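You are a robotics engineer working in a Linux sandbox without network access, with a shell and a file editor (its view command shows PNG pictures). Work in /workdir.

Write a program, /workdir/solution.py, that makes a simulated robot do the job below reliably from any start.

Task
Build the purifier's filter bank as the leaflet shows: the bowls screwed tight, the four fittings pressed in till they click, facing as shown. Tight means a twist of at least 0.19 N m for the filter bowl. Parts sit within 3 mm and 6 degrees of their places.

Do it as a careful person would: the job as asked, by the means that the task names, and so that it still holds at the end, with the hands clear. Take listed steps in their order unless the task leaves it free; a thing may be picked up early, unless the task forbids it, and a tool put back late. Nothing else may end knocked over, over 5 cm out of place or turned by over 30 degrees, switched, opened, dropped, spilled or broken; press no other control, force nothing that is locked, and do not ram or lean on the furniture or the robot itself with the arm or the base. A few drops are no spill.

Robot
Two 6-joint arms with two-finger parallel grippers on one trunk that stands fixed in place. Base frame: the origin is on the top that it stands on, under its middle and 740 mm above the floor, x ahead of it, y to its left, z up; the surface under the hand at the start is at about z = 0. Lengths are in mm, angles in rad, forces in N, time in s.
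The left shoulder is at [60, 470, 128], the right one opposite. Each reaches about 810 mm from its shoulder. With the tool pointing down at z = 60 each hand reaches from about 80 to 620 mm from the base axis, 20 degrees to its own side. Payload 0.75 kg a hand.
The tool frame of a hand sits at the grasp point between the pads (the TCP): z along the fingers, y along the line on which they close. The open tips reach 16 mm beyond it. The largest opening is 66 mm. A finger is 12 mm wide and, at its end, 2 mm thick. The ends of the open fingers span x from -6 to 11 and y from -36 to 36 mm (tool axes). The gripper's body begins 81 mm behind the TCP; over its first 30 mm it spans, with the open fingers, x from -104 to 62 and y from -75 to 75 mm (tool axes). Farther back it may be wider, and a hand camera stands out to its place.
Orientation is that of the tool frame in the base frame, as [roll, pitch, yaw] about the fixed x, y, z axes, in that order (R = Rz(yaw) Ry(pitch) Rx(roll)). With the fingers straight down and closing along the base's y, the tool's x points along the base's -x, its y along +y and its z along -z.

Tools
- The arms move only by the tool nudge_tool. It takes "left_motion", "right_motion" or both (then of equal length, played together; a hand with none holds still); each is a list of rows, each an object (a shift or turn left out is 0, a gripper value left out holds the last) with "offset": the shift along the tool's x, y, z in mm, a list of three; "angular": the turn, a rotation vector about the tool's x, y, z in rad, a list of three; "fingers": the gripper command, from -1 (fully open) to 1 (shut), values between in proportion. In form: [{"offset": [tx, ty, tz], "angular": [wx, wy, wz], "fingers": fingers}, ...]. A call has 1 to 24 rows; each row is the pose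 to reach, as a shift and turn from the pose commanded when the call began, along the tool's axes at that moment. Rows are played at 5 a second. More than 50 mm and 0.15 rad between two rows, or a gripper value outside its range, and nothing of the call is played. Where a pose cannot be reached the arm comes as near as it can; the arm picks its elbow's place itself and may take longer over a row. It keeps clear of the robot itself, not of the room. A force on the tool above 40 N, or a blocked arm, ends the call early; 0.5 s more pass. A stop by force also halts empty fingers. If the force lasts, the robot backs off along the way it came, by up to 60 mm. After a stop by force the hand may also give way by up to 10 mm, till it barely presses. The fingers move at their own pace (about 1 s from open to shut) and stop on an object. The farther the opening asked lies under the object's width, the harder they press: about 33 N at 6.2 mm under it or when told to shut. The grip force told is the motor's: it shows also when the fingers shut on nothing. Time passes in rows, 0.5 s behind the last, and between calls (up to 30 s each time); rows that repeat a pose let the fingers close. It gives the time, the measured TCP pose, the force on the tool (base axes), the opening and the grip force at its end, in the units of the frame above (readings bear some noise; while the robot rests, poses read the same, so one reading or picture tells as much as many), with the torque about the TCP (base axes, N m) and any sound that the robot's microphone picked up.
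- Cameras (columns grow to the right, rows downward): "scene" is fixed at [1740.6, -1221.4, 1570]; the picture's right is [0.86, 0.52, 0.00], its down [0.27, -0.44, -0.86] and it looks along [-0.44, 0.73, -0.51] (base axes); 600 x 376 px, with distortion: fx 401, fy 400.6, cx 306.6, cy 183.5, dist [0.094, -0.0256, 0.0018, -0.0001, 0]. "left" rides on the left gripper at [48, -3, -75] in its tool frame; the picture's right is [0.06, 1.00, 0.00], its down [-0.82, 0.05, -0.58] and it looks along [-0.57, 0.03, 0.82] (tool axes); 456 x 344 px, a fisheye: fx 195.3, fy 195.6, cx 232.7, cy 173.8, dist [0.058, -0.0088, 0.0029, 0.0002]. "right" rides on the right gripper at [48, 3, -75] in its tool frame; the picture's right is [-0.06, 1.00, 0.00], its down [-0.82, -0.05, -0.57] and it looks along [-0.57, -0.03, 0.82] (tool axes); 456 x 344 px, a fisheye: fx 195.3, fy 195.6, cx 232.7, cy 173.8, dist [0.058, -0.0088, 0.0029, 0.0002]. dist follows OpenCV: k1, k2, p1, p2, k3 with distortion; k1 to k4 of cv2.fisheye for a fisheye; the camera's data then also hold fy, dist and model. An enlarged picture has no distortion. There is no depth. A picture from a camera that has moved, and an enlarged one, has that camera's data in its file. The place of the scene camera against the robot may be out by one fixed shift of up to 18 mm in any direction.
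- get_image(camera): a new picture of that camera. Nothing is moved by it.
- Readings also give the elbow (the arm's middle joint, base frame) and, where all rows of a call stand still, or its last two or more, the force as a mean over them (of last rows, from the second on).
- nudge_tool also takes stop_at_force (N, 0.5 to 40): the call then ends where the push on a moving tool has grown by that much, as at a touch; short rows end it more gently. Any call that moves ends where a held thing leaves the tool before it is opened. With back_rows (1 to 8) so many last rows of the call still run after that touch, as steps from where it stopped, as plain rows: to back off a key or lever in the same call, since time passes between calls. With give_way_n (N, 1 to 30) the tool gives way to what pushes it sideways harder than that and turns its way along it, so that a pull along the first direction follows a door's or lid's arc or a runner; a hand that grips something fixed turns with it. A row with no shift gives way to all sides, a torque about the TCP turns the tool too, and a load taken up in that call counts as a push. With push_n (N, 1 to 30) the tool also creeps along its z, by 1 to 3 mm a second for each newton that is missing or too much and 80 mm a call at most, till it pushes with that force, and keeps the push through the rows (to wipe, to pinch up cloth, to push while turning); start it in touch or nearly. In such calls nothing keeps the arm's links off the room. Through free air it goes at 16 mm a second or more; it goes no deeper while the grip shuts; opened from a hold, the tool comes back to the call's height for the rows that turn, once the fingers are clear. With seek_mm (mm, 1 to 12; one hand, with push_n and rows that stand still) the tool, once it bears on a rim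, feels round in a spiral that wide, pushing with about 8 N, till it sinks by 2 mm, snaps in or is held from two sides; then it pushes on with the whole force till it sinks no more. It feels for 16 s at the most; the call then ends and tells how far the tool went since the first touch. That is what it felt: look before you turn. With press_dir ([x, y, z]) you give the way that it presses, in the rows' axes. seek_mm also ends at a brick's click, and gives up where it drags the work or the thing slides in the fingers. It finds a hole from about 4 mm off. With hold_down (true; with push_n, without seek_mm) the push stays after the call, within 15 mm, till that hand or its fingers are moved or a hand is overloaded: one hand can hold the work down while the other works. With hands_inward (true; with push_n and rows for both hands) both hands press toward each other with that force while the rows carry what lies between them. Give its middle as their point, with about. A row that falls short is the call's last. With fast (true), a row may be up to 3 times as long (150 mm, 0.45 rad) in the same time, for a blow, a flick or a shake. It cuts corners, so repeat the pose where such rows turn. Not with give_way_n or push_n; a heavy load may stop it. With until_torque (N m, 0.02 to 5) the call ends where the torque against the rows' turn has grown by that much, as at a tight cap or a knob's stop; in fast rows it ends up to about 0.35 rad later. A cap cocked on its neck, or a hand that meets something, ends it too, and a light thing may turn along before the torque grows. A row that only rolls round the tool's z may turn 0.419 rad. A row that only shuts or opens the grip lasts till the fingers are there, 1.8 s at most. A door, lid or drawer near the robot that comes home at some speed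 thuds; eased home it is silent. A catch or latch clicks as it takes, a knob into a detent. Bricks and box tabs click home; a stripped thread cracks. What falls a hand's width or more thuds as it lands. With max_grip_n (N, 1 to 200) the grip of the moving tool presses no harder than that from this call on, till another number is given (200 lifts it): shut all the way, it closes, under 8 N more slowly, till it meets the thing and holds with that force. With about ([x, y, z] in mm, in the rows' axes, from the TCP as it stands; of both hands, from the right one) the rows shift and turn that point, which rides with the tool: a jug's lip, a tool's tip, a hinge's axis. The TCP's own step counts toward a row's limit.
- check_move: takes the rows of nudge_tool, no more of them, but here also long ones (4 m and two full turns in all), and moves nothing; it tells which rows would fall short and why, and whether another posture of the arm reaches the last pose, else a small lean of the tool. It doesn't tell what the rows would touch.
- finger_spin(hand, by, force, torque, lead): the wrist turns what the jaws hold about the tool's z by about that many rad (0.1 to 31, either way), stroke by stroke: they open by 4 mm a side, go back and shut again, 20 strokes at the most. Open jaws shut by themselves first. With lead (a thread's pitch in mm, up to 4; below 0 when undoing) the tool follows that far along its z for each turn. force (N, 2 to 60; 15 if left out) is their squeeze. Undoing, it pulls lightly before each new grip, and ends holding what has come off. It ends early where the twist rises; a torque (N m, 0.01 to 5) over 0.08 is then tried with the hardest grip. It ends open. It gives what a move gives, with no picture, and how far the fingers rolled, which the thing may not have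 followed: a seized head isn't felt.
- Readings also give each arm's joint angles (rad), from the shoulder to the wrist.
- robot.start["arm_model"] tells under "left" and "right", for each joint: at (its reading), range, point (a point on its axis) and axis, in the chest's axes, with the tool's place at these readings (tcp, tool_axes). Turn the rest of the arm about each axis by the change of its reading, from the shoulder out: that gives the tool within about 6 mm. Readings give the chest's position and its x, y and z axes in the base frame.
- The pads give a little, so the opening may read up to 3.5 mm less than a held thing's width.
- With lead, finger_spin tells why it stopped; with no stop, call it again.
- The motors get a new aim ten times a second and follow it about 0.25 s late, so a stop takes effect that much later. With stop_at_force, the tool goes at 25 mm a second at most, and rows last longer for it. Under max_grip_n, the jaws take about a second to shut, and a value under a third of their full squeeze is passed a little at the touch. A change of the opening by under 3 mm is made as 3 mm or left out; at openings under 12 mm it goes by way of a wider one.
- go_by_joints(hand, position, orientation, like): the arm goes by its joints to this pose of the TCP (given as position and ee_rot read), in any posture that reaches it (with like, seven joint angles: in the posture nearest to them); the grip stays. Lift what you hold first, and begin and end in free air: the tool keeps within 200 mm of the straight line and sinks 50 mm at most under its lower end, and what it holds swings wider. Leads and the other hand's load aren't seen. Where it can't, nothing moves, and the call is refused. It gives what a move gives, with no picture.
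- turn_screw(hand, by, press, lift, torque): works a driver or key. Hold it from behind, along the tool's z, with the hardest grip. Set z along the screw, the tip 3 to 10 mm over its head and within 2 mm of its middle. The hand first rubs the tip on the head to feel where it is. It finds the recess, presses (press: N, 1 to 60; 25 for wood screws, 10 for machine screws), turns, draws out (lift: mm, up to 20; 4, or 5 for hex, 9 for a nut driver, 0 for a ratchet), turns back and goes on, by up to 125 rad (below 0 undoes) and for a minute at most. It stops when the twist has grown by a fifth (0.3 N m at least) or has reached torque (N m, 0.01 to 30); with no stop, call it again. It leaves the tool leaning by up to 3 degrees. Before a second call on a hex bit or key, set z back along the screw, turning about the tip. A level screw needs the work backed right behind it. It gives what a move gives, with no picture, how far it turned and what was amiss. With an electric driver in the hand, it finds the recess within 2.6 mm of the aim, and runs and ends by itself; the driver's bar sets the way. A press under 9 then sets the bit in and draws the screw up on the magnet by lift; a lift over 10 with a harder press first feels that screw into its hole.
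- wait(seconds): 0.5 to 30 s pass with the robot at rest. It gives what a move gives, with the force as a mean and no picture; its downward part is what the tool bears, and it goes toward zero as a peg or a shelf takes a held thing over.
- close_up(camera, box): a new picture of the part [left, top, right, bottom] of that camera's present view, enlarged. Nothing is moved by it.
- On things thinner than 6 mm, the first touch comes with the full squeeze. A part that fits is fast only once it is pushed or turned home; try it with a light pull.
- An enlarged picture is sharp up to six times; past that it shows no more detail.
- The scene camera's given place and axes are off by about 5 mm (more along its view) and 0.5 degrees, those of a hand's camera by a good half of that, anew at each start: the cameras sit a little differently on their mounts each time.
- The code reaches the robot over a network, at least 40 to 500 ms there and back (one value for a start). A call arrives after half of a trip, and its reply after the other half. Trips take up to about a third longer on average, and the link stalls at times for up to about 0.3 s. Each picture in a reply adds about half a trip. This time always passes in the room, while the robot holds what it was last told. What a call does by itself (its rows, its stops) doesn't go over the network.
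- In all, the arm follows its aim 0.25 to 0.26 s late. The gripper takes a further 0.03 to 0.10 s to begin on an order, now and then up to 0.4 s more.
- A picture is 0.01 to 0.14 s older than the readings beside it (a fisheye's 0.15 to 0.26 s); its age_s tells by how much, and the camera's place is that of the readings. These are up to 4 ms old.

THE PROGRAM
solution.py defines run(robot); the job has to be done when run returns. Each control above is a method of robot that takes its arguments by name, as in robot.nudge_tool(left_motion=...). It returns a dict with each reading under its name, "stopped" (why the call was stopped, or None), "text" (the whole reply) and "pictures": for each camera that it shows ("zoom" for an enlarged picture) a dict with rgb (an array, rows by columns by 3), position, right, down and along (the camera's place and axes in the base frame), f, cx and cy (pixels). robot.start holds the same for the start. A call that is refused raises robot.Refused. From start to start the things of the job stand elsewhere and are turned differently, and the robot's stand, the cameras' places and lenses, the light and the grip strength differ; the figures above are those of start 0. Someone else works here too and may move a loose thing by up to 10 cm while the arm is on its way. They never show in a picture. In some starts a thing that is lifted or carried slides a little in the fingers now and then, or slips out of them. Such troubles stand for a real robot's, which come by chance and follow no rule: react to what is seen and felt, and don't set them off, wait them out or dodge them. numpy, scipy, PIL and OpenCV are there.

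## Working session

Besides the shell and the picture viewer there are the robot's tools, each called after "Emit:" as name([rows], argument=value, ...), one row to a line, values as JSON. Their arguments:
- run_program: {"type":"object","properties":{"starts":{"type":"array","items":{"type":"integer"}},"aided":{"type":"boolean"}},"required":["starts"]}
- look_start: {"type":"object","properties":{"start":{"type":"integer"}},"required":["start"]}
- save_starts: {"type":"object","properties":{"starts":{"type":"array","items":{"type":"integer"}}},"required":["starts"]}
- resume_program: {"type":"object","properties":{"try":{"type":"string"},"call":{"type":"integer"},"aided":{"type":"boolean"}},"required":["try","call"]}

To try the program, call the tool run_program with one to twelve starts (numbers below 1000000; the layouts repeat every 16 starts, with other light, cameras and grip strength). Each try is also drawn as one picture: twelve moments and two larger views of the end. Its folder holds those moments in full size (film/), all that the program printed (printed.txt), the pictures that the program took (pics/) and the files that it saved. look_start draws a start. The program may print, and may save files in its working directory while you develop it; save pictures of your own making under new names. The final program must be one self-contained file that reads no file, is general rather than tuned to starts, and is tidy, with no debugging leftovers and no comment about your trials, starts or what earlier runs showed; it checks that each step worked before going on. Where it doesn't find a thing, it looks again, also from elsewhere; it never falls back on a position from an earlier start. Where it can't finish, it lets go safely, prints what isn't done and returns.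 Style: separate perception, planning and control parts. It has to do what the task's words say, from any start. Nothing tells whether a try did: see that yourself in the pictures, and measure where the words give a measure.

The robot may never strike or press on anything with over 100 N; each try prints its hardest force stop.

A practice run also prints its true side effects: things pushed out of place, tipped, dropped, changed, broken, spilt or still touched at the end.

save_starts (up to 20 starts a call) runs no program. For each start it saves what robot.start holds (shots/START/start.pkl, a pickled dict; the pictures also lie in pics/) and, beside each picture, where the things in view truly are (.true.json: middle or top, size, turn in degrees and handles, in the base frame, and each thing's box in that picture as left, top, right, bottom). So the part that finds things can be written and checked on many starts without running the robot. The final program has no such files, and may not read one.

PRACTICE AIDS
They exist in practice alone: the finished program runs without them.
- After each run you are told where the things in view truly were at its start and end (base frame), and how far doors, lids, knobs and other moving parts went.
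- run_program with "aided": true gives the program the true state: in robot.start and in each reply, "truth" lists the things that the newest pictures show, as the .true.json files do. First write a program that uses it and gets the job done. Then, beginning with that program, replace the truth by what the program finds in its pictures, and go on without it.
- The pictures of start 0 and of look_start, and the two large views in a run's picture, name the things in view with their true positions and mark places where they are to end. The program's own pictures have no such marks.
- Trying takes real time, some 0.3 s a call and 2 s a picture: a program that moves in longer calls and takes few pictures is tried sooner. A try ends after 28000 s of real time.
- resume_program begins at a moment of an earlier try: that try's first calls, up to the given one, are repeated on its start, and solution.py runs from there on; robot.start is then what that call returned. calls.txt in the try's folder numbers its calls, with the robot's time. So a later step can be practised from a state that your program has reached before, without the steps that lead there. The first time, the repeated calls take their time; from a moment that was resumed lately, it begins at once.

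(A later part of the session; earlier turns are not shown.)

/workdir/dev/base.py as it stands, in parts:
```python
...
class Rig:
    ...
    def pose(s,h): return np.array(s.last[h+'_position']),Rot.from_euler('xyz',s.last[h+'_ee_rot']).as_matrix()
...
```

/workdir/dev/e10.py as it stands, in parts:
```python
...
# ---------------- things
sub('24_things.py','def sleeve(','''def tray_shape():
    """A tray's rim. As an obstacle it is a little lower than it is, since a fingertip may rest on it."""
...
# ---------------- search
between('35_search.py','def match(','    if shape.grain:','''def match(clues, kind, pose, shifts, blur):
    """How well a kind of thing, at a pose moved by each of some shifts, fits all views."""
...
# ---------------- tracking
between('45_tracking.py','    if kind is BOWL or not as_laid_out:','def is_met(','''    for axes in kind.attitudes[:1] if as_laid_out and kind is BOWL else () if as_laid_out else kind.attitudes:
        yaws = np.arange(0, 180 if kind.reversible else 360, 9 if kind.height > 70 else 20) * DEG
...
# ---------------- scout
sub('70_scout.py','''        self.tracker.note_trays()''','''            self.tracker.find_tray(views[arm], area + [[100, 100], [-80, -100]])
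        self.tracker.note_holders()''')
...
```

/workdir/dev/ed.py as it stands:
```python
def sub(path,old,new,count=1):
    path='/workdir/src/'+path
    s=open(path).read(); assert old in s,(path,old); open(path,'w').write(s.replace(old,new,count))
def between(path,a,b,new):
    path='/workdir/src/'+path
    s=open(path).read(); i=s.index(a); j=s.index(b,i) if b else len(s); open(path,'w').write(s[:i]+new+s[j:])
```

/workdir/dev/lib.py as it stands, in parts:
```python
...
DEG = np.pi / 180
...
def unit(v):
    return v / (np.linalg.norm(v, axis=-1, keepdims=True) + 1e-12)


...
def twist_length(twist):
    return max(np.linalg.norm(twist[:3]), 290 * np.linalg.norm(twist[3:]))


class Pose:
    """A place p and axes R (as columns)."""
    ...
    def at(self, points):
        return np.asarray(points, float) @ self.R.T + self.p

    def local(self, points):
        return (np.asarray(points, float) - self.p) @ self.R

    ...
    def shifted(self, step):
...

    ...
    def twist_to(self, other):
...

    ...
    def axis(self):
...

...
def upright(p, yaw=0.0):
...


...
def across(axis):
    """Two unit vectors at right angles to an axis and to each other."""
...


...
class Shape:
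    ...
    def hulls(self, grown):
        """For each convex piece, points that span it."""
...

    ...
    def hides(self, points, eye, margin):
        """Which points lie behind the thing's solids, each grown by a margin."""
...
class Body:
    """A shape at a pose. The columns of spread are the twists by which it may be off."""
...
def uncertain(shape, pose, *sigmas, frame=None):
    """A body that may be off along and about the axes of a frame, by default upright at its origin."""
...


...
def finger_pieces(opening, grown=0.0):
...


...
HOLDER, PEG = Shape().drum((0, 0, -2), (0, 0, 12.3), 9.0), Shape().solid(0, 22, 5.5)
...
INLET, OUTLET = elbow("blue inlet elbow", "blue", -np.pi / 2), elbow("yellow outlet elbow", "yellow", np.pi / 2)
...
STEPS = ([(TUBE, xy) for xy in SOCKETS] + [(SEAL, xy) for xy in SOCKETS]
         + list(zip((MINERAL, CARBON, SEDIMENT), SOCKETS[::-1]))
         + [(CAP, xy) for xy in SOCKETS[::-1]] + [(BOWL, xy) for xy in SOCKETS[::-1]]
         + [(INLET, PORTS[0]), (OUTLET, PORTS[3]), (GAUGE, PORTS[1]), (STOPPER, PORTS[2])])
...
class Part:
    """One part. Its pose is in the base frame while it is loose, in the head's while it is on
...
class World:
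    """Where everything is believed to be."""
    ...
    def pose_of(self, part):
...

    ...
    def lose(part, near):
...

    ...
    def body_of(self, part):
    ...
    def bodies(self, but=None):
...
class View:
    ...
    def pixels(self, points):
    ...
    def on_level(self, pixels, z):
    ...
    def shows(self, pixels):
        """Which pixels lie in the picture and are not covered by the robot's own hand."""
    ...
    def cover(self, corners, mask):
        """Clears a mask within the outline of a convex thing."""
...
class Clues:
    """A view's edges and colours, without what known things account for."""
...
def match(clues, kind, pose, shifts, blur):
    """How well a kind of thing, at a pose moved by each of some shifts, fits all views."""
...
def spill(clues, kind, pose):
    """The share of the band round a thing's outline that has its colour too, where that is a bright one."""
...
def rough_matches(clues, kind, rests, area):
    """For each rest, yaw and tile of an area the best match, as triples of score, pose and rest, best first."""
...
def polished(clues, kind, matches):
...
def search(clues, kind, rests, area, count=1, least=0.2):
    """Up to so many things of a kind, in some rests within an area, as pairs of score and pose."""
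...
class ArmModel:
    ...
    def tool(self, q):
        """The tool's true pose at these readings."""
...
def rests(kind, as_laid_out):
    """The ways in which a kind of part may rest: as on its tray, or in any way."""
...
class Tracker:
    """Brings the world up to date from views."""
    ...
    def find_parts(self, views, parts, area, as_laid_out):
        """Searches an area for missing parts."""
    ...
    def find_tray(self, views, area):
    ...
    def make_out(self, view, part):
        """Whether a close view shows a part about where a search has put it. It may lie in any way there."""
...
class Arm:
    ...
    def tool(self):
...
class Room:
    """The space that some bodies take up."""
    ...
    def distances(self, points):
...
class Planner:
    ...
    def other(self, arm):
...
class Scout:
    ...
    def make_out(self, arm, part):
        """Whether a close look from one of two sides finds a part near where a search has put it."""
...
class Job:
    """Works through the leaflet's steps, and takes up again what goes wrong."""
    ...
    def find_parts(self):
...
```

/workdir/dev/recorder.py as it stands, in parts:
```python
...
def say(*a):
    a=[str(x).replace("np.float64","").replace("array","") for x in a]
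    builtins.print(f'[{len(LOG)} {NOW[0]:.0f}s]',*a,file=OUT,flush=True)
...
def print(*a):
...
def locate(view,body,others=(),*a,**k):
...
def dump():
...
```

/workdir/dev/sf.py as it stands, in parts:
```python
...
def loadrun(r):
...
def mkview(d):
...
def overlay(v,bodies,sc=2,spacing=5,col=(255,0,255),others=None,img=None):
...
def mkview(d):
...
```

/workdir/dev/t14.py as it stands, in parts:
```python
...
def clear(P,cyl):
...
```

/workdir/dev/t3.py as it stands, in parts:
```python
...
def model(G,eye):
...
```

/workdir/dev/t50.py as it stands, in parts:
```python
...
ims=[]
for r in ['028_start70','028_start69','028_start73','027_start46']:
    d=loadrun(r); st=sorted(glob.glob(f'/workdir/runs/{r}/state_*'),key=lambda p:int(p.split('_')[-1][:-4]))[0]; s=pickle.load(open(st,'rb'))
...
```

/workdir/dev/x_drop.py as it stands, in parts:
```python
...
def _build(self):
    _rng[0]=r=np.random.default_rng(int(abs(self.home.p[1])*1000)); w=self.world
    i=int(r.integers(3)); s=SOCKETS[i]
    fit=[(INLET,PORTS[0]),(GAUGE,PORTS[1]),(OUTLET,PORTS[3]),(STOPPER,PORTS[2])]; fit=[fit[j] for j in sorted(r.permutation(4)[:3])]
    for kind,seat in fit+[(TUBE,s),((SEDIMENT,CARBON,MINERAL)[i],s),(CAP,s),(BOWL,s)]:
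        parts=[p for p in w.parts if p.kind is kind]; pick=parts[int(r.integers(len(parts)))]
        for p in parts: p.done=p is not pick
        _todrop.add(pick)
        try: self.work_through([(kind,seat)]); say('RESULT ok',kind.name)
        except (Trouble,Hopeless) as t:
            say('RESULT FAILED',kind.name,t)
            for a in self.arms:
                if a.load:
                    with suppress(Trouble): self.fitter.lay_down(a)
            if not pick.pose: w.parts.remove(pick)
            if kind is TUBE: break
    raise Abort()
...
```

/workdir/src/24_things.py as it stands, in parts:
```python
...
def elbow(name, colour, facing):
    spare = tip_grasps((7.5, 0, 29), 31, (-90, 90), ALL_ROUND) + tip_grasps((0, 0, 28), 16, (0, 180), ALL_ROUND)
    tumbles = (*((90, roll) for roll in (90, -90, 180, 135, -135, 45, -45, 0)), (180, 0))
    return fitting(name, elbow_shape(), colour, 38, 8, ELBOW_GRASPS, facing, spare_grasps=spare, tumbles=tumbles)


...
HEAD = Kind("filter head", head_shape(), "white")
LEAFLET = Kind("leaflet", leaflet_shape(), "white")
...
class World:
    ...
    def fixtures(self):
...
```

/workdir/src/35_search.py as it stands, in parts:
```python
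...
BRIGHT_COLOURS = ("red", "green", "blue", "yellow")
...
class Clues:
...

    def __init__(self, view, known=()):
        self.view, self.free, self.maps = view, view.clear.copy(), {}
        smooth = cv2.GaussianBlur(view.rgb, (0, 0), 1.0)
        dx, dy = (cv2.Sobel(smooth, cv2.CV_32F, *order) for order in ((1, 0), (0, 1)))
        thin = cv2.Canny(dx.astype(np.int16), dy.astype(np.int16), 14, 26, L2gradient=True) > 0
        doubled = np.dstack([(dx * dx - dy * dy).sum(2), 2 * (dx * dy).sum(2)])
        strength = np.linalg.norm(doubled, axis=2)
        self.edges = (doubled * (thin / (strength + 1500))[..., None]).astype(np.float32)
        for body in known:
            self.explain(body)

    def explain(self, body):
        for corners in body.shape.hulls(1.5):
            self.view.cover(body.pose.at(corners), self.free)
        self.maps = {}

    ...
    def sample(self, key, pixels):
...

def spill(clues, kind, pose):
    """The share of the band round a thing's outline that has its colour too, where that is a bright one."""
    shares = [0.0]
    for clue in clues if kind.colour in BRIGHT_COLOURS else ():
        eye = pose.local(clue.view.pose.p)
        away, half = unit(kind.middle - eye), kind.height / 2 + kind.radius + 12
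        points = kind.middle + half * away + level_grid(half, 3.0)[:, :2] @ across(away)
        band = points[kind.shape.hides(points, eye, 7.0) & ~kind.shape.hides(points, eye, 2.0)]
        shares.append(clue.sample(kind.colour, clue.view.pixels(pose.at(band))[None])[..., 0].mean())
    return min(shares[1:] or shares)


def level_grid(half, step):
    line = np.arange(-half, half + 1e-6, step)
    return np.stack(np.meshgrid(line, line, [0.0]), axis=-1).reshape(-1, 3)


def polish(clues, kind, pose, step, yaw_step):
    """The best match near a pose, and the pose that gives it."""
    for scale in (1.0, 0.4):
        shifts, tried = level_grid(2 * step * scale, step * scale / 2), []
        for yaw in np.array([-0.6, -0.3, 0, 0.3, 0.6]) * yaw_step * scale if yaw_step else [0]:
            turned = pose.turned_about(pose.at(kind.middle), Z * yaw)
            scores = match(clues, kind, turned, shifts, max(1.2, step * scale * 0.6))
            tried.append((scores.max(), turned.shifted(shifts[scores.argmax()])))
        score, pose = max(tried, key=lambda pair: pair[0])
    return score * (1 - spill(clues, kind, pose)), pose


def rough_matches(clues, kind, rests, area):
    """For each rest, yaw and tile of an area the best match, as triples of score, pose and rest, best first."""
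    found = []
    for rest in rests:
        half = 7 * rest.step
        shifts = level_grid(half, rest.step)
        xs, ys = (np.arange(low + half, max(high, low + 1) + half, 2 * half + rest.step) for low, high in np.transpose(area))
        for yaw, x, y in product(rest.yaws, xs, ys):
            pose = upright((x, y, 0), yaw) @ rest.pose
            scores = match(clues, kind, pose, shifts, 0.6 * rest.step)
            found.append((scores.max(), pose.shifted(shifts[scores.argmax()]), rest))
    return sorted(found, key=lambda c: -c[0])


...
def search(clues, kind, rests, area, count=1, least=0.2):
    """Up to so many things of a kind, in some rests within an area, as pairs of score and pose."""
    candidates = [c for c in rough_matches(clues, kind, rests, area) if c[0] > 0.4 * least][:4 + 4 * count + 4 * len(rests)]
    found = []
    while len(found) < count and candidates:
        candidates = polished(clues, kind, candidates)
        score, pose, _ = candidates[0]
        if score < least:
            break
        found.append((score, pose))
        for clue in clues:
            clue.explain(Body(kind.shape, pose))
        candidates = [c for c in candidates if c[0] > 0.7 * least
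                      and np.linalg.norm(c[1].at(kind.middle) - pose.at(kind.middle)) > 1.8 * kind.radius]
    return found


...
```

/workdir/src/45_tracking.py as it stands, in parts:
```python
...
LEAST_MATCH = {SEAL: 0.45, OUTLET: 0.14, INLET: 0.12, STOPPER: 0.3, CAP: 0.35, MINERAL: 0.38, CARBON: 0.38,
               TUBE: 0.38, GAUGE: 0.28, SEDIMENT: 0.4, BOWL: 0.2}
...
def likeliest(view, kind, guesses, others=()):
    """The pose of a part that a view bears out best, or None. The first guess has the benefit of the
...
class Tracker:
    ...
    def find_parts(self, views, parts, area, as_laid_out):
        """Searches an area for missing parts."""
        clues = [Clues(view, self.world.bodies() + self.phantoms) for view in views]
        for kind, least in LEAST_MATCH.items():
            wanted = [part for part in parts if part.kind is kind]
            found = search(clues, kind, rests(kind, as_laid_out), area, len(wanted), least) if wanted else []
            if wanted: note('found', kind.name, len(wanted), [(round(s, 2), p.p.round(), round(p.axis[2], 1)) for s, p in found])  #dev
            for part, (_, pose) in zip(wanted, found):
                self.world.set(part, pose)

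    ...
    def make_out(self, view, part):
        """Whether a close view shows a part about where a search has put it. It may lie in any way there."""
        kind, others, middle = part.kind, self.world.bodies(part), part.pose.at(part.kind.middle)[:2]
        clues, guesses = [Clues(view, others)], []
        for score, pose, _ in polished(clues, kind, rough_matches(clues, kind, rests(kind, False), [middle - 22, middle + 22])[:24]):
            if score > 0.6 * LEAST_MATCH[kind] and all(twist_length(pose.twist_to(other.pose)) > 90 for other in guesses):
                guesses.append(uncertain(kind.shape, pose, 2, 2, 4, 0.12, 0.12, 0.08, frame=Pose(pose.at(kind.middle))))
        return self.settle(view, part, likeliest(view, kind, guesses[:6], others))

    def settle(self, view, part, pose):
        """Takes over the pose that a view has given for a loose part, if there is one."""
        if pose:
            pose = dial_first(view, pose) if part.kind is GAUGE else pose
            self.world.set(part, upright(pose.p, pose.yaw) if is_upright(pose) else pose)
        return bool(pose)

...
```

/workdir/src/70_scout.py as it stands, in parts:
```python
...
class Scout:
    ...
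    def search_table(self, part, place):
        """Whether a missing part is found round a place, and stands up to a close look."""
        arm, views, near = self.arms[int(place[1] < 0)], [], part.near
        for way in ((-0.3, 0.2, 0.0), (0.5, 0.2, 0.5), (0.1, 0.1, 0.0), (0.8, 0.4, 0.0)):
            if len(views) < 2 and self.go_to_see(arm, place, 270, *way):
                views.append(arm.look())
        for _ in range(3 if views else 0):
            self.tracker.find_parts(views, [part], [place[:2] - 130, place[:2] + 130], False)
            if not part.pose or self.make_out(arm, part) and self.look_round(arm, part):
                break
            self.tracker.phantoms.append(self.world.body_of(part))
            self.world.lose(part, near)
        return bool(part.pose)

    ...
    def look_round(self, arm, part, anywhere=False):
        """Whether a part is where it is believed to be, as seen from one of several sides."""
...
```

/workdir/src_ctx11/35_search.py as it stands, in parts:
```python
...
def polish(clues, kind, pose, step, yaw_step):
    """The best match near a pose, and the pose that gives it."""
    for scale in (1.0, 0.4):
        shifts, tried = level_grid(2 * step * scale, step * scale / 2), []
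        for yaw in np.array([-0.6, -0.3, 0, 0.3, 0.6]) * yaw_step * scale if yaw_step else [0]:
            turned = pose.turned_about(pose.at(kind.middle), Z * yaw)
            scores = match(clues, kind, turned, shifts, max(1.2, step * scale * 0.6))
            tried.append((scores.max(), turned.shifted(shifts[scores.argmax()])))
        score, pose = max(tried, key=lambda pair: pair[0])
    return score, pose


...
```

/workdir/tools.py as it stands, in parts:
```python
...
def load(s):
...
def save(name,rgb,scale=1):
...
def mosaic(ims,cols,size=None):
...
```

```bash
cd /workdir/dev; export OMP_NUM_THREADS=1; cat > rw.py <<'E'
"""rebuild worlds from logs"""
from sf import *
import lib,glob,re,time
lib.note=lambda *a:None
def U(p): return None if p is None else Pose(*p)
def fullview(d,k):
    v=mkview(d['views'][k]); v.index=k
    for piece in finger_pieces(v.opening,1.5): v.cover(v.tool.at(piece),v.clear)
    return v
def states(r): return sorted((int(p.split('_')[-1][:-4]),p) for p in glob.glob(f'/workdir/runs/{r}/state_*'))
def world_at(r,call,trays=None):
    s=pickle.load(open([p for c,p in states(r) if c<=call][-1],'rb')); w=World(); w.head,w.leaflet=U(s['head']),U(s['leaflet'])
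    w.trays=[U(t) for t in s['trays']] if 'trays' in s else trays or []
    kinds=[k for k,_ in STEPS]
    if len(s['parts'])<len(kinds): print('  (parts removed)')
    for p,(pose,seat,done,near,*more) in zip(w.parts,s['parts']): p.pose,p.seat,p.done,p.near=U(pose),seat,done,near
    w.holders=[Body(PEG if peg else HOLDER,U(p)) for peg,p in s['holders']]
    return w,s
class Rb:
    def __init__(s,start): s.start=start
def job_for(w,s):
    j=Job(Rb(s['start'])); j.world.__dict__.update(w.__dict__)
    for a,(e,sag,c,step,*cast) in zip(j.arms,s['arms']): a.model.errors=e
    return j
E
cat > t51.py <<'E'
from rw import *
ims=[]; out=[]
for r in sys.argv[2:]:
    r='028_start'+r; d=loadrun(r); w,s=world_at(r,states(r)[0][0]); tk=Tracker(w)
    for ks,sg in ((range(12,17),1),(range(17,22),-1)):
        tk.find_tray([fullview(d,k) for k in ks],np.sort([[260,sg*100],[700,sg*620]],axis=0)+[[100,100],[-80,-100]])
    trays=w.trays; print(r,[(t.p[:2].round(),round(t.yaw/DEG)) for t in trays])
    removed=[]
    for l in open(f'/workdir/runs/{r}/out.txt'):
        m=re.match(r'\[(\d+) .*DROPPED (.*) \[',l)
        if not m: continue
        call=int(m[1]); w,s=world_at(r,call,trays)
        if len(s['parts'])<19:
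            # realign by height is not possible: rebuild with removed kinds
            w.parts=[Part(k) for k,_ in STEPS]
            for nm in removed[:19-len(s['parts'])]: w.parts.remove(next(p for p in w.parts if p.kind.name==nm))
            for p,(pose,seat,done,near,*more) in zip(w.parts,s['parts']): p.pose,p.seat,p.done=U(pose),seat,done
        ks=[k for k,v in enumerate(d['views']) if v['call']>call][:9]; vs=[fullview(d,k) for k in ks]
        wide=[v for v in vs if v.f<400][:2]; tool=Pose(*d['views'][ks[0]-1]['tool'])
        part=min((p for p in w.parts if p.kind.name==m[2]),key=lambda p:np.linalg.norm(w.pose_of(p).p-tool.p)); w.lose(part,tool.p)
        place=wide[0].tool.at(Z*270); tk=Tracker(w); t=time.time()
        sc=[]; lib.note=lambda *a: sc.append(a[3]) if a[0]=='found' else None
        tk.find_parts(wide,[part],[place[:2]-130,place[:2]+130],False); t1=time.time()-t
        fits=[]; lib.note=lambda *a: fits.append(a[5]) if a[0]=='  fit' else None
        res=None
        if part.pose:
            mid=part.pose.at(part.kind.middle)
            close=[v for v in vs if v.f>=400 and v.shows(v.pixels(mid))]
            v=close[min(1,len(close)-1)] if close else wide[0]; t=time.time()
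            res=tk.make_out(v,part) if close else None
            im=overlay(v,[w.body_of(part)],1,7,others=[]); im=cv2.resize(im,(228,228),interpolation=cv2.INTER_AREA); cv2.putText(im,f'{r[-2:]} c{call} {res}',(3,14),0,.5,(255,255,0),1); ims.append(im)
            if res: pickle.dump((r,call,[(p.kind.name,p.pose and (p.pose.p,p.pose.R),p.seat,p.done) for p in w.parts],w.parts.index(part),[(t.p,t.R) for t in trays]),open(f'/workdir/dev/case_{r[-2:]}_{call}.pkl','wb'))
        print(' ',call,m[2][:12],sc[0] and round(sc[0][0][0],2),res,fits,part.pose and (part.pose.p.round(),round(np.degrees(np.arccos(part.pose.axis[2])))),round(t1,1),round(time.time()-t,1),flush=True)
        txt=open(f'/workdir/runs/{r}/out.txt').read()
        if re.search('RESULT FAILED '+m[2]+'.*not found',txt): removed.append(m[2])
save(sys.argv[1],mosaic(ims,6))
E
(python3 t51.py a.png 69 70 71 73 > o1.txt 2>&1 & python3 t51.py b.png 75 77 78 79 > o2.txt 2>&1; wait); cat o1.txt o2.txt | sed 's/array//g;s/np.float64//g' | grep -v removed | cut -c1-150
```

```text
028_start69 [(([526., 289.]), -5), (([ 521., -335.]), 0)]
  80 pressure gau 0.37 True [0.71, 0.84] (([611., 315.,  23.]), 91) 8.2 1.6
  103 yellow outle 0.2 True [0.72] (([638., 297.,  12.]), 90) 7.6 1.2
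  124 red stopper 0.46 True [0.28, 0.53] (([515., 216.,   7.]), 20) 0.9 1.0
  369 core tube 0.57 True [0.64, 0.39] (([439., 265.,   5.]), 0) 1.2 0.8
  419 sediment car 0.5 True [0.54, 0.87] (([ 575., -299.,   23.]), 91) 1.3 0.7
  437 end cap 0.61 True [0.91] (([ 592., -234.,    4.]), 0) 0.6 0.6
  496 filter bowl 0.21 True [0.43, 0.32] (([ 534., -320.,   31.]), 93) 3.0 1.3
028_start70 [(([518., 336.]), -7), (([ 506., -301.]), 1)]
  79 blue inlet e 0.36 True [0.78] (([536., 527.,   7.]), 90) 6.6 1.2
  202 pressure gau 0.58 True [0.81] (([583., 343.,  14.]), 91) 5.9 0.8
  350 red stopper 0.56 True [0.72] (([575., 213.,   3.]), 0) 0.9 0.5
  400 core tube 0.49 True [0.91] (([381., 245.,  14.]), 89) 1.3 0.4
028_start71 [(([517., 330.]), 2), (([ 509., -290.]), 0)]
  78 blue inlet e 0.32 False [0.37, 0.5] (([571., 377.,  22.]), 90) 8.2 1.9
  97 pressure gau 0.51 True [0.39, 0.38] (([585., 345.,   4.]), 0) 5.7 1.7
  151 yellow outle 0.28 True [0.86] (([563., 284.,  11.]), 90) 8.0 1.2
  174 core tube 0.57 False [0.4, 0.34] (([410., 147.,  10.]), 90) 1.3 0.9
028_start73 [(([533., 340.]), 3), (([ 528., -279.]), 1)]
  79 pressure gau 0.47 True [0.36, 0.39] (([593., 351.,   5.]), 0) 7.2 1.7
  133 yellow outle 0.37 True [0.85] (([598., 299.,  13.]), 89) 8.1 1.3
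  155 red stopper 0.47 False [0.41, 0.39] (([524., 264.,   6.]), 0) 0.9 1.0
  285 core tube 0.5 True [0.53] (([330., 259.,   5.]), 87) 1.3 0.5
028_start75 [(([458., 329.]), -5), (([ 466., -291.]), 0)]
  77 blue inlet e 0.22 True [0.74] (([558., 400.,  12.]), 90) 7.8 1.3
  197 yellow outle 0.32 True [0.83] (([497., 306.,  13.]), 91) 7.9 1.3
  216 red stopper 0.37 True [0.81] (([502., 139.,   9.]), 88) 0.8 0.6
  284 core tube 0.47 True [0.52, 0.51] (([344., 446.,   8.]), 85) 1.3 0.9
028_start77 [(([531., 338.]), -4), (([ 531., -280.]), 1)]
  81 blue inlet e 0.23 True [0.67, 0.54] (([594., 430.,  12.]), 90) 7.5 2.1
  105 pressure gau 0.52 True [0.67, 0.34] (([602., 350.,   4.]), 0) 8.0 1.6
  155 yellow outle 0.26 False [0.33, 0.43] (([638., 297.,  10.]), 90) 8.0 2.0
  175 core tube 0.61 True [0.8] (([432., 247.,   5.]), 0) 1.3 0.5
  226 sediment car 0.76 True [0.74] (([ 515., -204.,    5.]), 0) 1.3 0.5
  350 end cap 0.74 True [0.93] (([ 597., -260.,    5.]), 0) 0.6 0.5
  394 filter bowl 0.53 True [0.57, 0.54] (([ 464., -254.,    4.]), 0) 3.5 1.7
028_start78 [(([449., 282.]), -2), (([ 463., -339.]), -1)]
  63 blue inlet e 0.28 False [0.34, 0.33] (([509., 445.,  10.]), 90) 7.9 2.1
  179 pressure gau 0.45 True [0.68, 0.56] (([518., 304.,   8.]), 69) 5.8 1.7
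  306 yellow outle 0.37 True [0.97] (([504., 196.,  11.]), 91) 9.6 1.2
  326 core tube 0.6 True [0.83] (([385., 178.,  15.]), 89) 1.3 0.5
028_start79 [(([526., 342.]), 3), (([ 513., -309.]), 2)]
  77 pressure gau 0.54 True [0.78] (([580., 342.,  10.]), 90) 6.9 0.8
  212 yellow outle 0.22 True [0.73] (([575., 314.,  11.]), 90) 7.7 1.2
  231 red stopper 0.59 True [0.7] (([589., 232.,   3.]), 0) 0.7 0.5
  279 core tube 0.59 True [0.84] (([444., 396.,   5.]), 0) 1.3 0.5
  326 mineral cart 0.54 True [0.83] (([ 458., -392.,   25.]), 90) 0.7 0.5
  484 end cap 0.75 True [0.87] (([ 597., -229.,    4.]), 0) 0.6 0.5
  535 filter bowl [] None [] None 3.3 3.3
```

View /workdir/view/a.png

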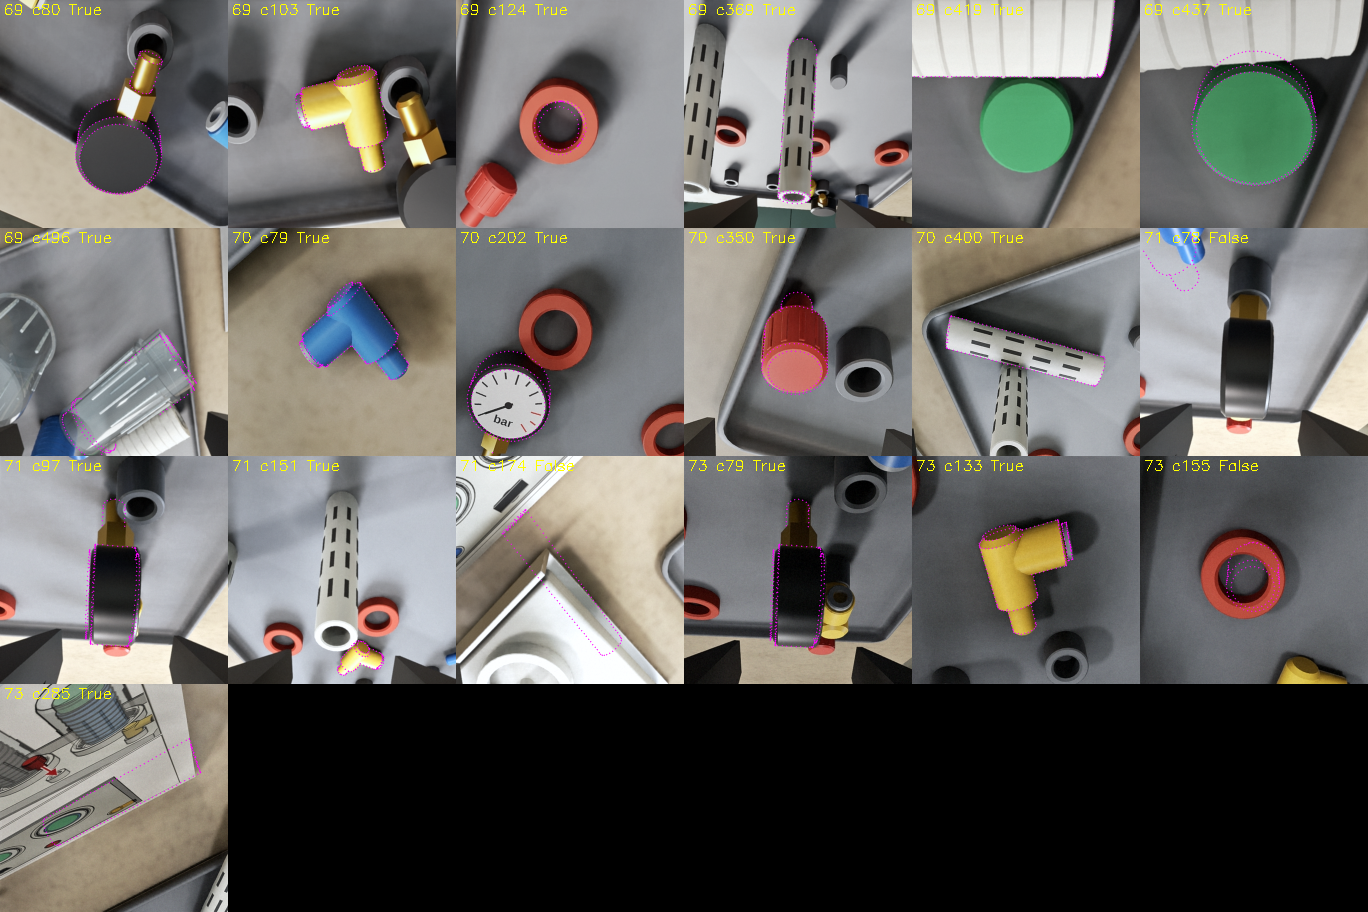

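View /workdir/view/b.png

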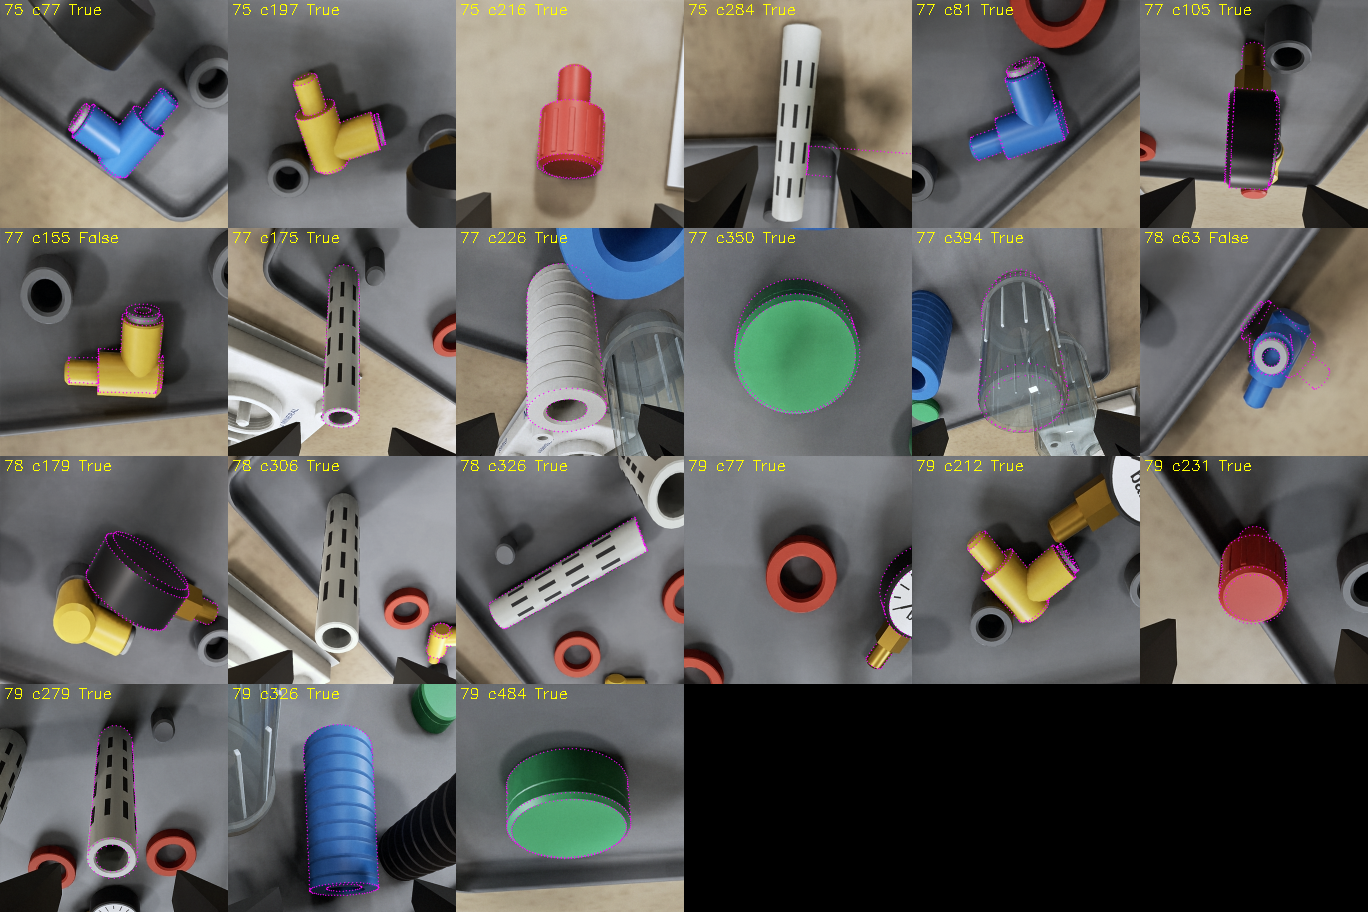

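```bash
cd /workdir/dev; export OMP_NUM_THREADS=1; cat > t52.py <<'E'
from rw import *
ims=[]
for r,call,kind,k,mid in (('028_start77',155,OUTLET,None,(630,297)),('028_start78',63,INLET,28,(515,425))):
    d=loadrun(r); w,s=world_at(r,call); ks=[k for k,v in enumerate(d['views']) if v['call']>call][:9]; vs=[fullview(d,k) for k in ks]
    part=next(p for p in w.parts if p.kind is kind); w.lose(part,None)
    for v in [v for v in vs if v.f>=400][:2]:
        mid=v.on_level(np.array(v.rgb.shape[1::-1])/2,10)[:2]; print(r,v.index,v.side,round(v.f),mid)
        cl=[Clues(v,w.bodies())]
        ps=polished(cl,kind,rough_matches(cl,kind,rests(kind,False),[mid-22,mid+22])[:24])
        for sc,p,rest in ps[:4]:
            b=uncertain(kind.shape,p,2,2,4,.12,.12,.08,frame=Pose(p.at(kind.middle))); f=locate(v,b,w.bodies())
            print('   ',round(sc,2),round(spill(cl,kind,p),2),p.R[2].round(1),round(f.share,2),p.twist_to(b.pose)*[1,1,1,57,57,57])
        b=uncertain(kind.shape,ps[0][1],2,2,4,.12,.12,.08,frame=Pose(ps[0][1].at(kind.middle))); locate(v,b,w.bodies())
        ims.append(overlay(v,[b],1,7,others=[]))
for r,call in (('028_start69',124),('028_start73',155)):
    d=loadrun(r); w,s=world_at(r,call); ks=[k for k,v in enumerate(d['views']) if v['call']>call][:9]; vs=[fullview(d,k) for k in ks]
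    v=[v for v in vs if v.f<400][0]; c=Clues(v,w.bodies()); im=v.rgb.copy(); im[c.free==0]*=[.7,.7,1.3]; ims.append(np.clip(im,0,255).astype(np.uint8))
save('a.png',mosaic(ims,3))
E
python3 t52.py
```

```text
028_start77 54 left 984 [631.19 318.3 ]
    0.31 0.13 [-0.  0. -1.] 0.42 [-0.69 -0.51 -1.    0.96 -2.48  0.97]
    0.31 0.07 [-0.7 -0.7  0. ] 0.31 [ 0.75  0.66 -0.95  0.79  1.86  0.53]
    0.31 0.15 [-0.  0. -1.] 0.43 [-0.7  -0.5  -0.95  0.93 -2.47  1.33]
    0.28 0.03 [-1.  0.  0.] 0.4 [-1.78 -1.31 -1.61  9.25  2.9  -4.71]
028_start77 55 left 549 [462.23 230.14]
    0.0 0.0 [0. 0. 1.] 0.19 [-4.13 -1.97  4.09 -3.18  8.6   0.67]
    0.0 0.0 [0. 0. 1.] 0.15 [ 2.59 -0.34  2.71  0.02 -3.44 -0.43]
    0.0 0.0 [0. 0. 1.] 0.14 [-2.23 -0.82 -3.92 -5.51  6.24 -1.36]
    0.0 0.0 [0. 0. 1.] 0.22 [  1.19   2.57 -10.3    0.23  -2.18   0.81]
028_start78 27 left 965 [508.15 413.92]
    0.36 0.1 [1. 0. 0.] 0.3 [-0.3   0.25  0.59  1.4   0.81  0.4 ]
    0.36 0.12 [1. 0. 0.] 0.4 [-2.3  -1.76 -3.19 -3.87  1.42  5.85]
    0.34 0.12 [1. 0. 0.] 0.36 [ 4.72  2.42  0.41  9.61 -0.12 -5.04]
    0.34 0.07 [-1.  0.  0.] 0.38 [ 0.18  0.73  4.27  0.68 -5.62 -0.31]
028_start78 28 left 1002 [512.99 413.13]
    0.32 0.09 [1. 0. 0.] 0.32 [-0.22 -0.83 -2.75 -0.03  0.47  3.62]
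    0.32 0.08 [1. 0. 0.] 0.33 [ 0.03  0.85 -1.27  1.97  4.04  0.26]
    0.31 0.18 [ 0.7 -0.7  0. ] 0.31 [ 0.62  0.31  5.    5.71  1.05 -1.03]
    0.3 0.18 [ 0.7 -0.7  0. ] 0.31 [ 1.48  0.77  6.47  7.86  1.46 -2.56]
```

View /workdir/view/a.png

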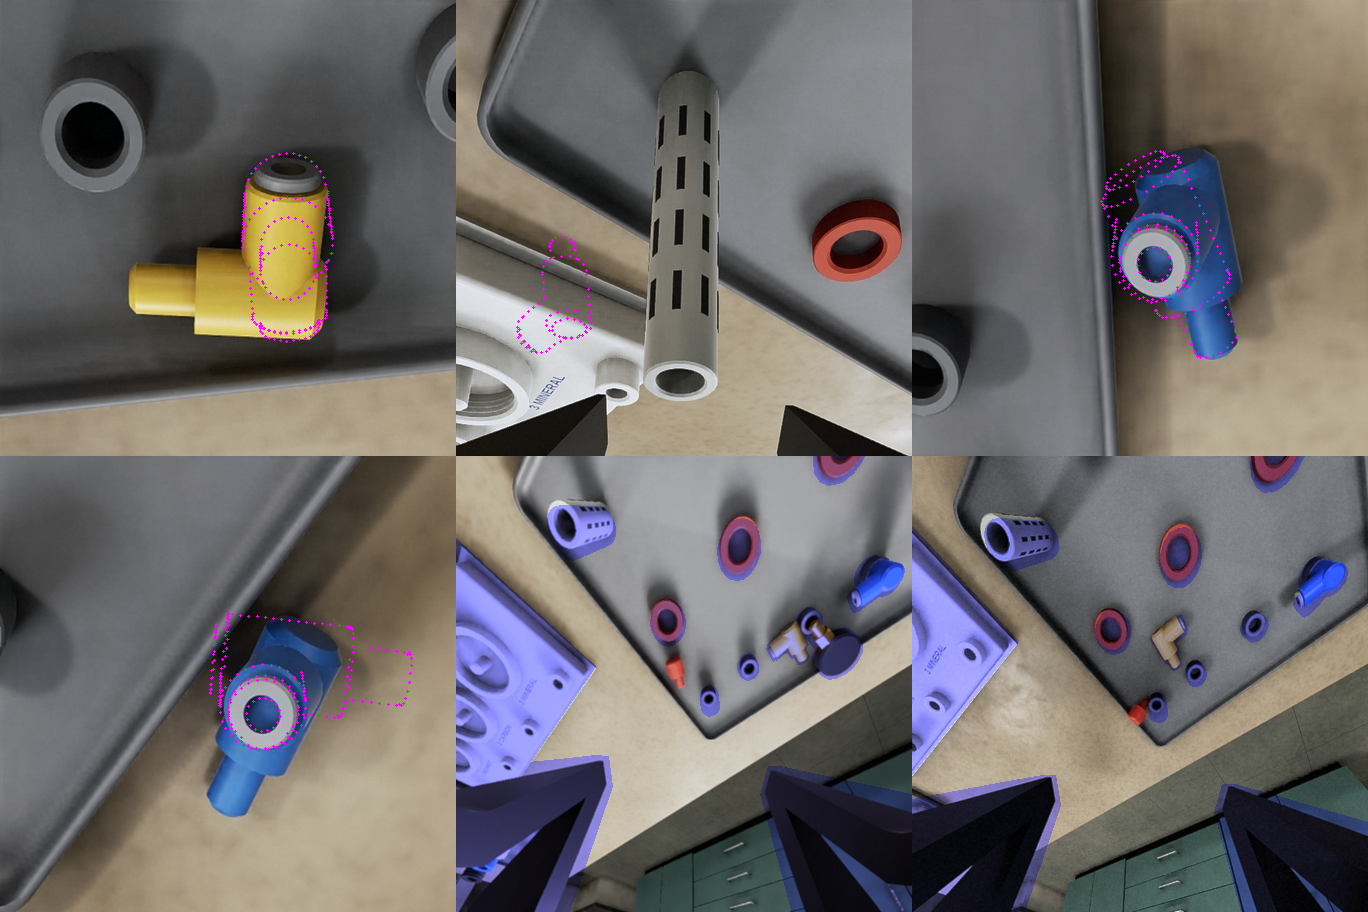

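```bash
cd /workdir/dev; export OMP_NUM_THREADS=1; cat > e11.py <<'E'
from ed import *
between('35_search.py','def spill(','def level_grid(','''def wholeness(clues, kind, pose):
    """For a thing of a bright colour: 1 if nothing round its outline has that colour too, else less."""
    if kind.colour not in BRIGHT_COLOURS:
        return 1.0
    inside, outside = 1.0, 0.0
    for clue in clues:
        eye = pose.local(clue.view.pose.p)
        away, half = unit(kind.middle - eye), kind.height / 2 + kind.radius + 14
        points = kind.middle + half * away + level_grid(half, 3.0)[:, :2] @ across(away)
        coloured = clue.sample(kind.colour, clue.view.pixels(pose.at(points))[None])[0, :, 0]
        covered = kind.shape.hides(points, eye, 2.0)
        inside, outside = inside + coloured[covered].sum(), outside + coloured[~covered].sum()
    return (inside / (inside + outside)) ** 2


''')
sub('35_search.py','return score * (1 - spill(clues, kind, pose)), pose','return score, pose')
between('35_search.py','def rough_matches(','    found = []\n    while','''def ranked(matches, clues, kind, alone):
    """Triples of score, pose and rest, best first. A thing that is alone has to account for all of its colour."""
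    return sorted(((score * (wholeness(clues, kind, pose) if alone else 1), pose, rest) for score, pose, rest in matches),
                  key=lambda triple: -triple[0])


def rough_matches(clues, kind, rests, area, least):
    """For each rest, yaw and tile of an area the best match, if that is good enough."""
    for rest in rests:
        half = 7 * rest.step
        shifts = level_grid(half, rest.step)
        xs, ys = (np.arange(low + half, max(high, low + 1) + half, 2 * half + rest.step) for low, high in np.transpose(area))
        for yaw, x, y in product(rest.yaws, xs, ys):
            pose = upright((x, y, 0), yaw) @ rest.pose
            scores = match(clues, kind, pose, shifts, 0.6 * rest.step)
            if scores.max() > least:
                yield scores.max(), pose.shifted(shifts[scores.argmax()]), rest


def polished(clues, kind, matches):
    return [(*polish(clues, kind, pose, rest.step, rest.yaw_step), rest) for _, pose, rest in matches]


def search(clues, kind, rests, area, count=1, least=0.2, alone=False):
    """Up to so many things of a kind, in some rests within an area, as pairs of score and pose."""
    candidates = ranked(rough_matches(clues, kind, rests, area, 0.4 * least), clues, kind, alone)[:8 + 4 * count + len(rests)]
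''')
sub('35_search.py','candidates = polished(clues, kind, candidates)','candidates = ranked(polished(clues, kind, candidates), clues, kind, alone)')
sub('35_search.py','''    def __init__(self, view, known=()):
        self.view, self.free, self.maps = view, view.clear.copy(), {}''','''    def __init__(self, view, known=(), margin=1.5):
        self.view, self.free, self.maps, self.margin = view, view.clear.copy(), {}, margin''')
sub('35_search.py','body.shape.hulls(1.5)','body.shape.hulls(self.margin)')
between('45_tracking.py','        clues = [Clues(view, self.world.bodies() + self.phantoms)','            if wanted: note','''        clues = [Clues(view, self.world.bodies() + self.phantoms, 1.5 if as_laid_out else 4.0) for view in views]
        for kind, least in LEAST_MATCH.items():
            wanted = [part for part in parts if part.kind is kind]
            found = search(clues, kind, rests(kind, as_laid_out), area, len(wanted), least, not as_laid_out) if wanted else []
''')
between('45_tracking.py','        clues, guesses = [Clues(view, others)], []','    def settle(','''        clues, least, guesses = [Clues(view, others, 3.0)], 0.5 * LEAST_MATCH[kind], []
        rough = ranked(rough_matches(clues, kind, rests(kind, False), [middle - 22, middle + 22], 0.5 * least), clues, kind, True)
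        for score, pose, _ in ranked(polished(clues, kind, rough[:20]), clues, kind, True):
            if score > least and all(twist_length(pose.twist_to(other.pose)) > 80 for other in guesses):
                guesses.append(uncertain(kind.shape, pose, 2, 2, 4, 0.14, 0.14, 0.08, frame=Pose(pose.at(kind.middle))))
        return self.settle(view, part, likeliest(view, kind, guesses[:6], others))

''')
sub('24_things.py','(90, -90, 180, 135, -135, 45, -45, 0)','(90, -90, 120, -120, 150, -150, 180, 55, -55, 0)')
sub('70_scout.py','''        for _ in range(3 if views else 0):''','''        fixtures = Room([Body(HEAD.shape, self.world.head), Body(LEAFLET.shape, self.world.leaflet)])
        for _ in range(4 if views else 0):''')
sub('70_scout.py','''            if not part.pose or self.make_out(arm, part) and self.look_round(arm, part):
                break
''','''            if not part.pose or (fixtures.distances(part.pose.at(part.kind.shape.skin)).min() > -4
                                 and self.make_out(arm, part) and self.look_round(arm, part)):
                break
''')
E
python3 e11.py; cd ..; python3 build.py dev dev/opt.py; cd dev; python3 - <<'E'
s=open('t51.py').read()
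s=s.replace("tk.find_parts(wide,[part],[place[:2]-130,place[:2]+130],False); t1=time.time()-t","""fx=Room([Body(HEAD.shape,w.head),Body(LEAFLET.shape,w.leaflet)])
        for _ in range(4):
            tk.find_parts(wide,[part],[place[:2]-130,place[:2]+130],False)
            if not part.pose or fx.distances(part.pose.at(part.kind.shape.skin)).min()>-4: break
            tk.phantoms.append(w.body_of(part)); w.lose(part,None)
        t1=time.time()-t""").replace("sc[0] and round(sc[0][0][0],2)","[x and round(x[0][0],2) for x in sc]").replace("close[min(1,len(close)-1)] if close","min(close,key=lambda v:np.linalg.norm(v.pixels(mid)-228)) if close")
open('t51.py','w').write(s)
E
rm case_*; (python3 t51.py a.png 69 70 71 73 > o1.txt 2>&1 & python3 t51.py b.png 75 77 78 79 > o2.txt 2>&1; wait); cat o1.txt o2.txt | sed 's/array//g;s/np.float64//g;s/  */ /g' | grep -v removed | cut -c1-110
```

```text
028_start69 [(([526., 289.]), -5), (([ 521., -335.]), 0)]
 80 pressure gau [(0.37)] True [0.36, 0.72] (([611., 316., 23.]), 91) 8.3 1.6
 103 yellow outle [(0.17)] True [0.72] (([638., 297., 12.]), 90) 9.5 1.6
 124 red stopper [(0.31)] True [0.76] (([568., 180., 10.]), 88) 0.9 0.6
 369 core tube [(0.57)] True [0.83] (([439., 265., 5.]), 0) 1.6 0.7
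 419 sediment car [(0.5)] True [0.63, 0.32] (([ 580., -300., 14.]), 87) 1.6 0.9
 437 end cap [(0.6)] True [0.92] (([ 594., -234., 4.]), 0) 0.6 0.6
 496 filter bowl [(0.22)] True [0.46, 0.4] (([ 534., -319., 31.]), 93) 3.6 1.5
028_start70 [(([518., 336.]), -7), (([ 506., -301.]), 1)]
 79 blue inlet e [(0.38)] True [0.74] (([536., 527., 7.]), 90) 7.5 1.7
 202 pressure gau [(0.58)] False [] (([584., 338., 10.]), 90) 7.1 0.5
 350 red stopper [(0.54)] True [0.72] (([575., 213., 3.]), 0) 0.8 0.6
 400 core tube [(0.49)] True [0.91] (([381., 245., 14.]), 89) 1.6 0.5
028_start71 [(([517., 330.]), 2), (([ 509., -290.]), 0)]
 78 blue inlet e [(0.29)] True [0.71] (([573., 378., 11.]), 90) 10.4 1.5
 97 pressure gau [(0.5)] True [0.4, 0.37] (([585., 348., 4.]), 0) 6.4 1.9
 151 yellow outle [(0.28)] True [0.79] (([563., 284., 12.]), 90) 9.4 1.5
 174 core tube [(0.57), (0.52), (0.52)] None [] (([415., 295., 4.]), 0) 4.4 0.0
028_start73 [(([533., 340.]), 3), (([ 528., -279.]), 1)]
 79 pressure gau [(0.47)] True [0.65, 0.26] (([593., 351., 6.]), 0) 8.5 1.8
 133 yellow outle [(0.39)] True [0.85] (([598., 299., 13.]), 89) 10.4 1.7
 155 red stopper [[]] None [] None 0.6 0.6
 285 core tube [(0.5), (0.47), (0.42)] False [0.72, 0.42] (([451., 317., 10.]), 90) 4.0 0.6
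028_start75 [(([458., 329.]), -5), (([ 466., -291.]), 0)]
 77 blue inlet e [(0.15)] True [0.8] (([558., 399., 13.]), 90) 9.1 1.5
 197 yellow outle [(0.31)] True [0.82] (([497., 306., 13.]), 91) 10.0 1.6
 216 red stopper [(0.37)] False [] (([503., 139., 11.]), 90) 0.9 0.0
 284 core tube [(0.47)] True [0.4, 0.73] (([341., 440., 8.]), 87) 1.7 0.7
028_start77 [(([531., 338.]), -4), (([ 531., -280.]), 1)]
 81 blue inlet e [(0.21)] True [0.71] (([594., 430., 12.]), 90) 10.1 1.5
 105 pressure gau [(0.5)] True [0.7] (([602., 350., 5.]), 0) 7.8 1.0
 155 yellow outle [(0.26)] True [0.79] (([638., 297., 12.]), 91) 11.3 1.9
 175 core tube [(0.61)] True [0.8] (([432., 247., 5.]), 0) 1.5 0.5
 226 sediment car [(0.76)] True [0.59, 0.42] (([ 512., -204., 6.]), 0) 1.6 1.4
 350 end cap [(0.74)] True [0.92] (([ 597., -260., 5.]), 0) 0.6 0.6
 394 filter bowl [(0.52)] True [0.53, 0.4] (([ 465., -253., 4.]), 0) 3.7 1.2
028_start78 [(([449., 282.]), -2), (([ 463., -339.]), -1)]
 63 blue inlet e [(0.24)] False [0.32, 0.41] (([533., 429., 10.]), 90) 10.8 2.6
 179 pressure gau [(0.44)] True [0.43, 0.61] (([518., 304., 8.]), 69) 5.9 2.1
 306 yellow outle [(0.37)] True [0.78] (([501., 198., 12.]), 90) 12.9 1.8
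 326 core tube [(0.59)] True [0.83] (([385., 178., 15.]), 89) 1.8 0.5
028_start79 [(([526., 342.]), 3), (([ 513., -309.]), 2)]
 77 pressure gau [(0.54)] True [0.78] (([580., 342., 10.]), 90) 7.4 0.8
 212 yellow outle [(0.15)] True [0.75] (([575., 314., 12.]), 90) 10.3 1.6
 231 red stopper [(0.58)] True [0.64, 0.4] (([589., 233., 6.]), 0) 0.6 1.1
 279 core tube [(0.58)] True [0.85] (([444., 396., 5.]), 0) 1.3 0.5
 326 mineral cart [(0.55)] True [0.8] (([ 458., -392., 25.]), 90) 0.7 0.5
 484 end cap [(0.74)] True [0.87] (([ 597., -229., 5.]), 0) 0.5 0.5
 535 filter bowl [[]] None [] None 4.0 4.0
```

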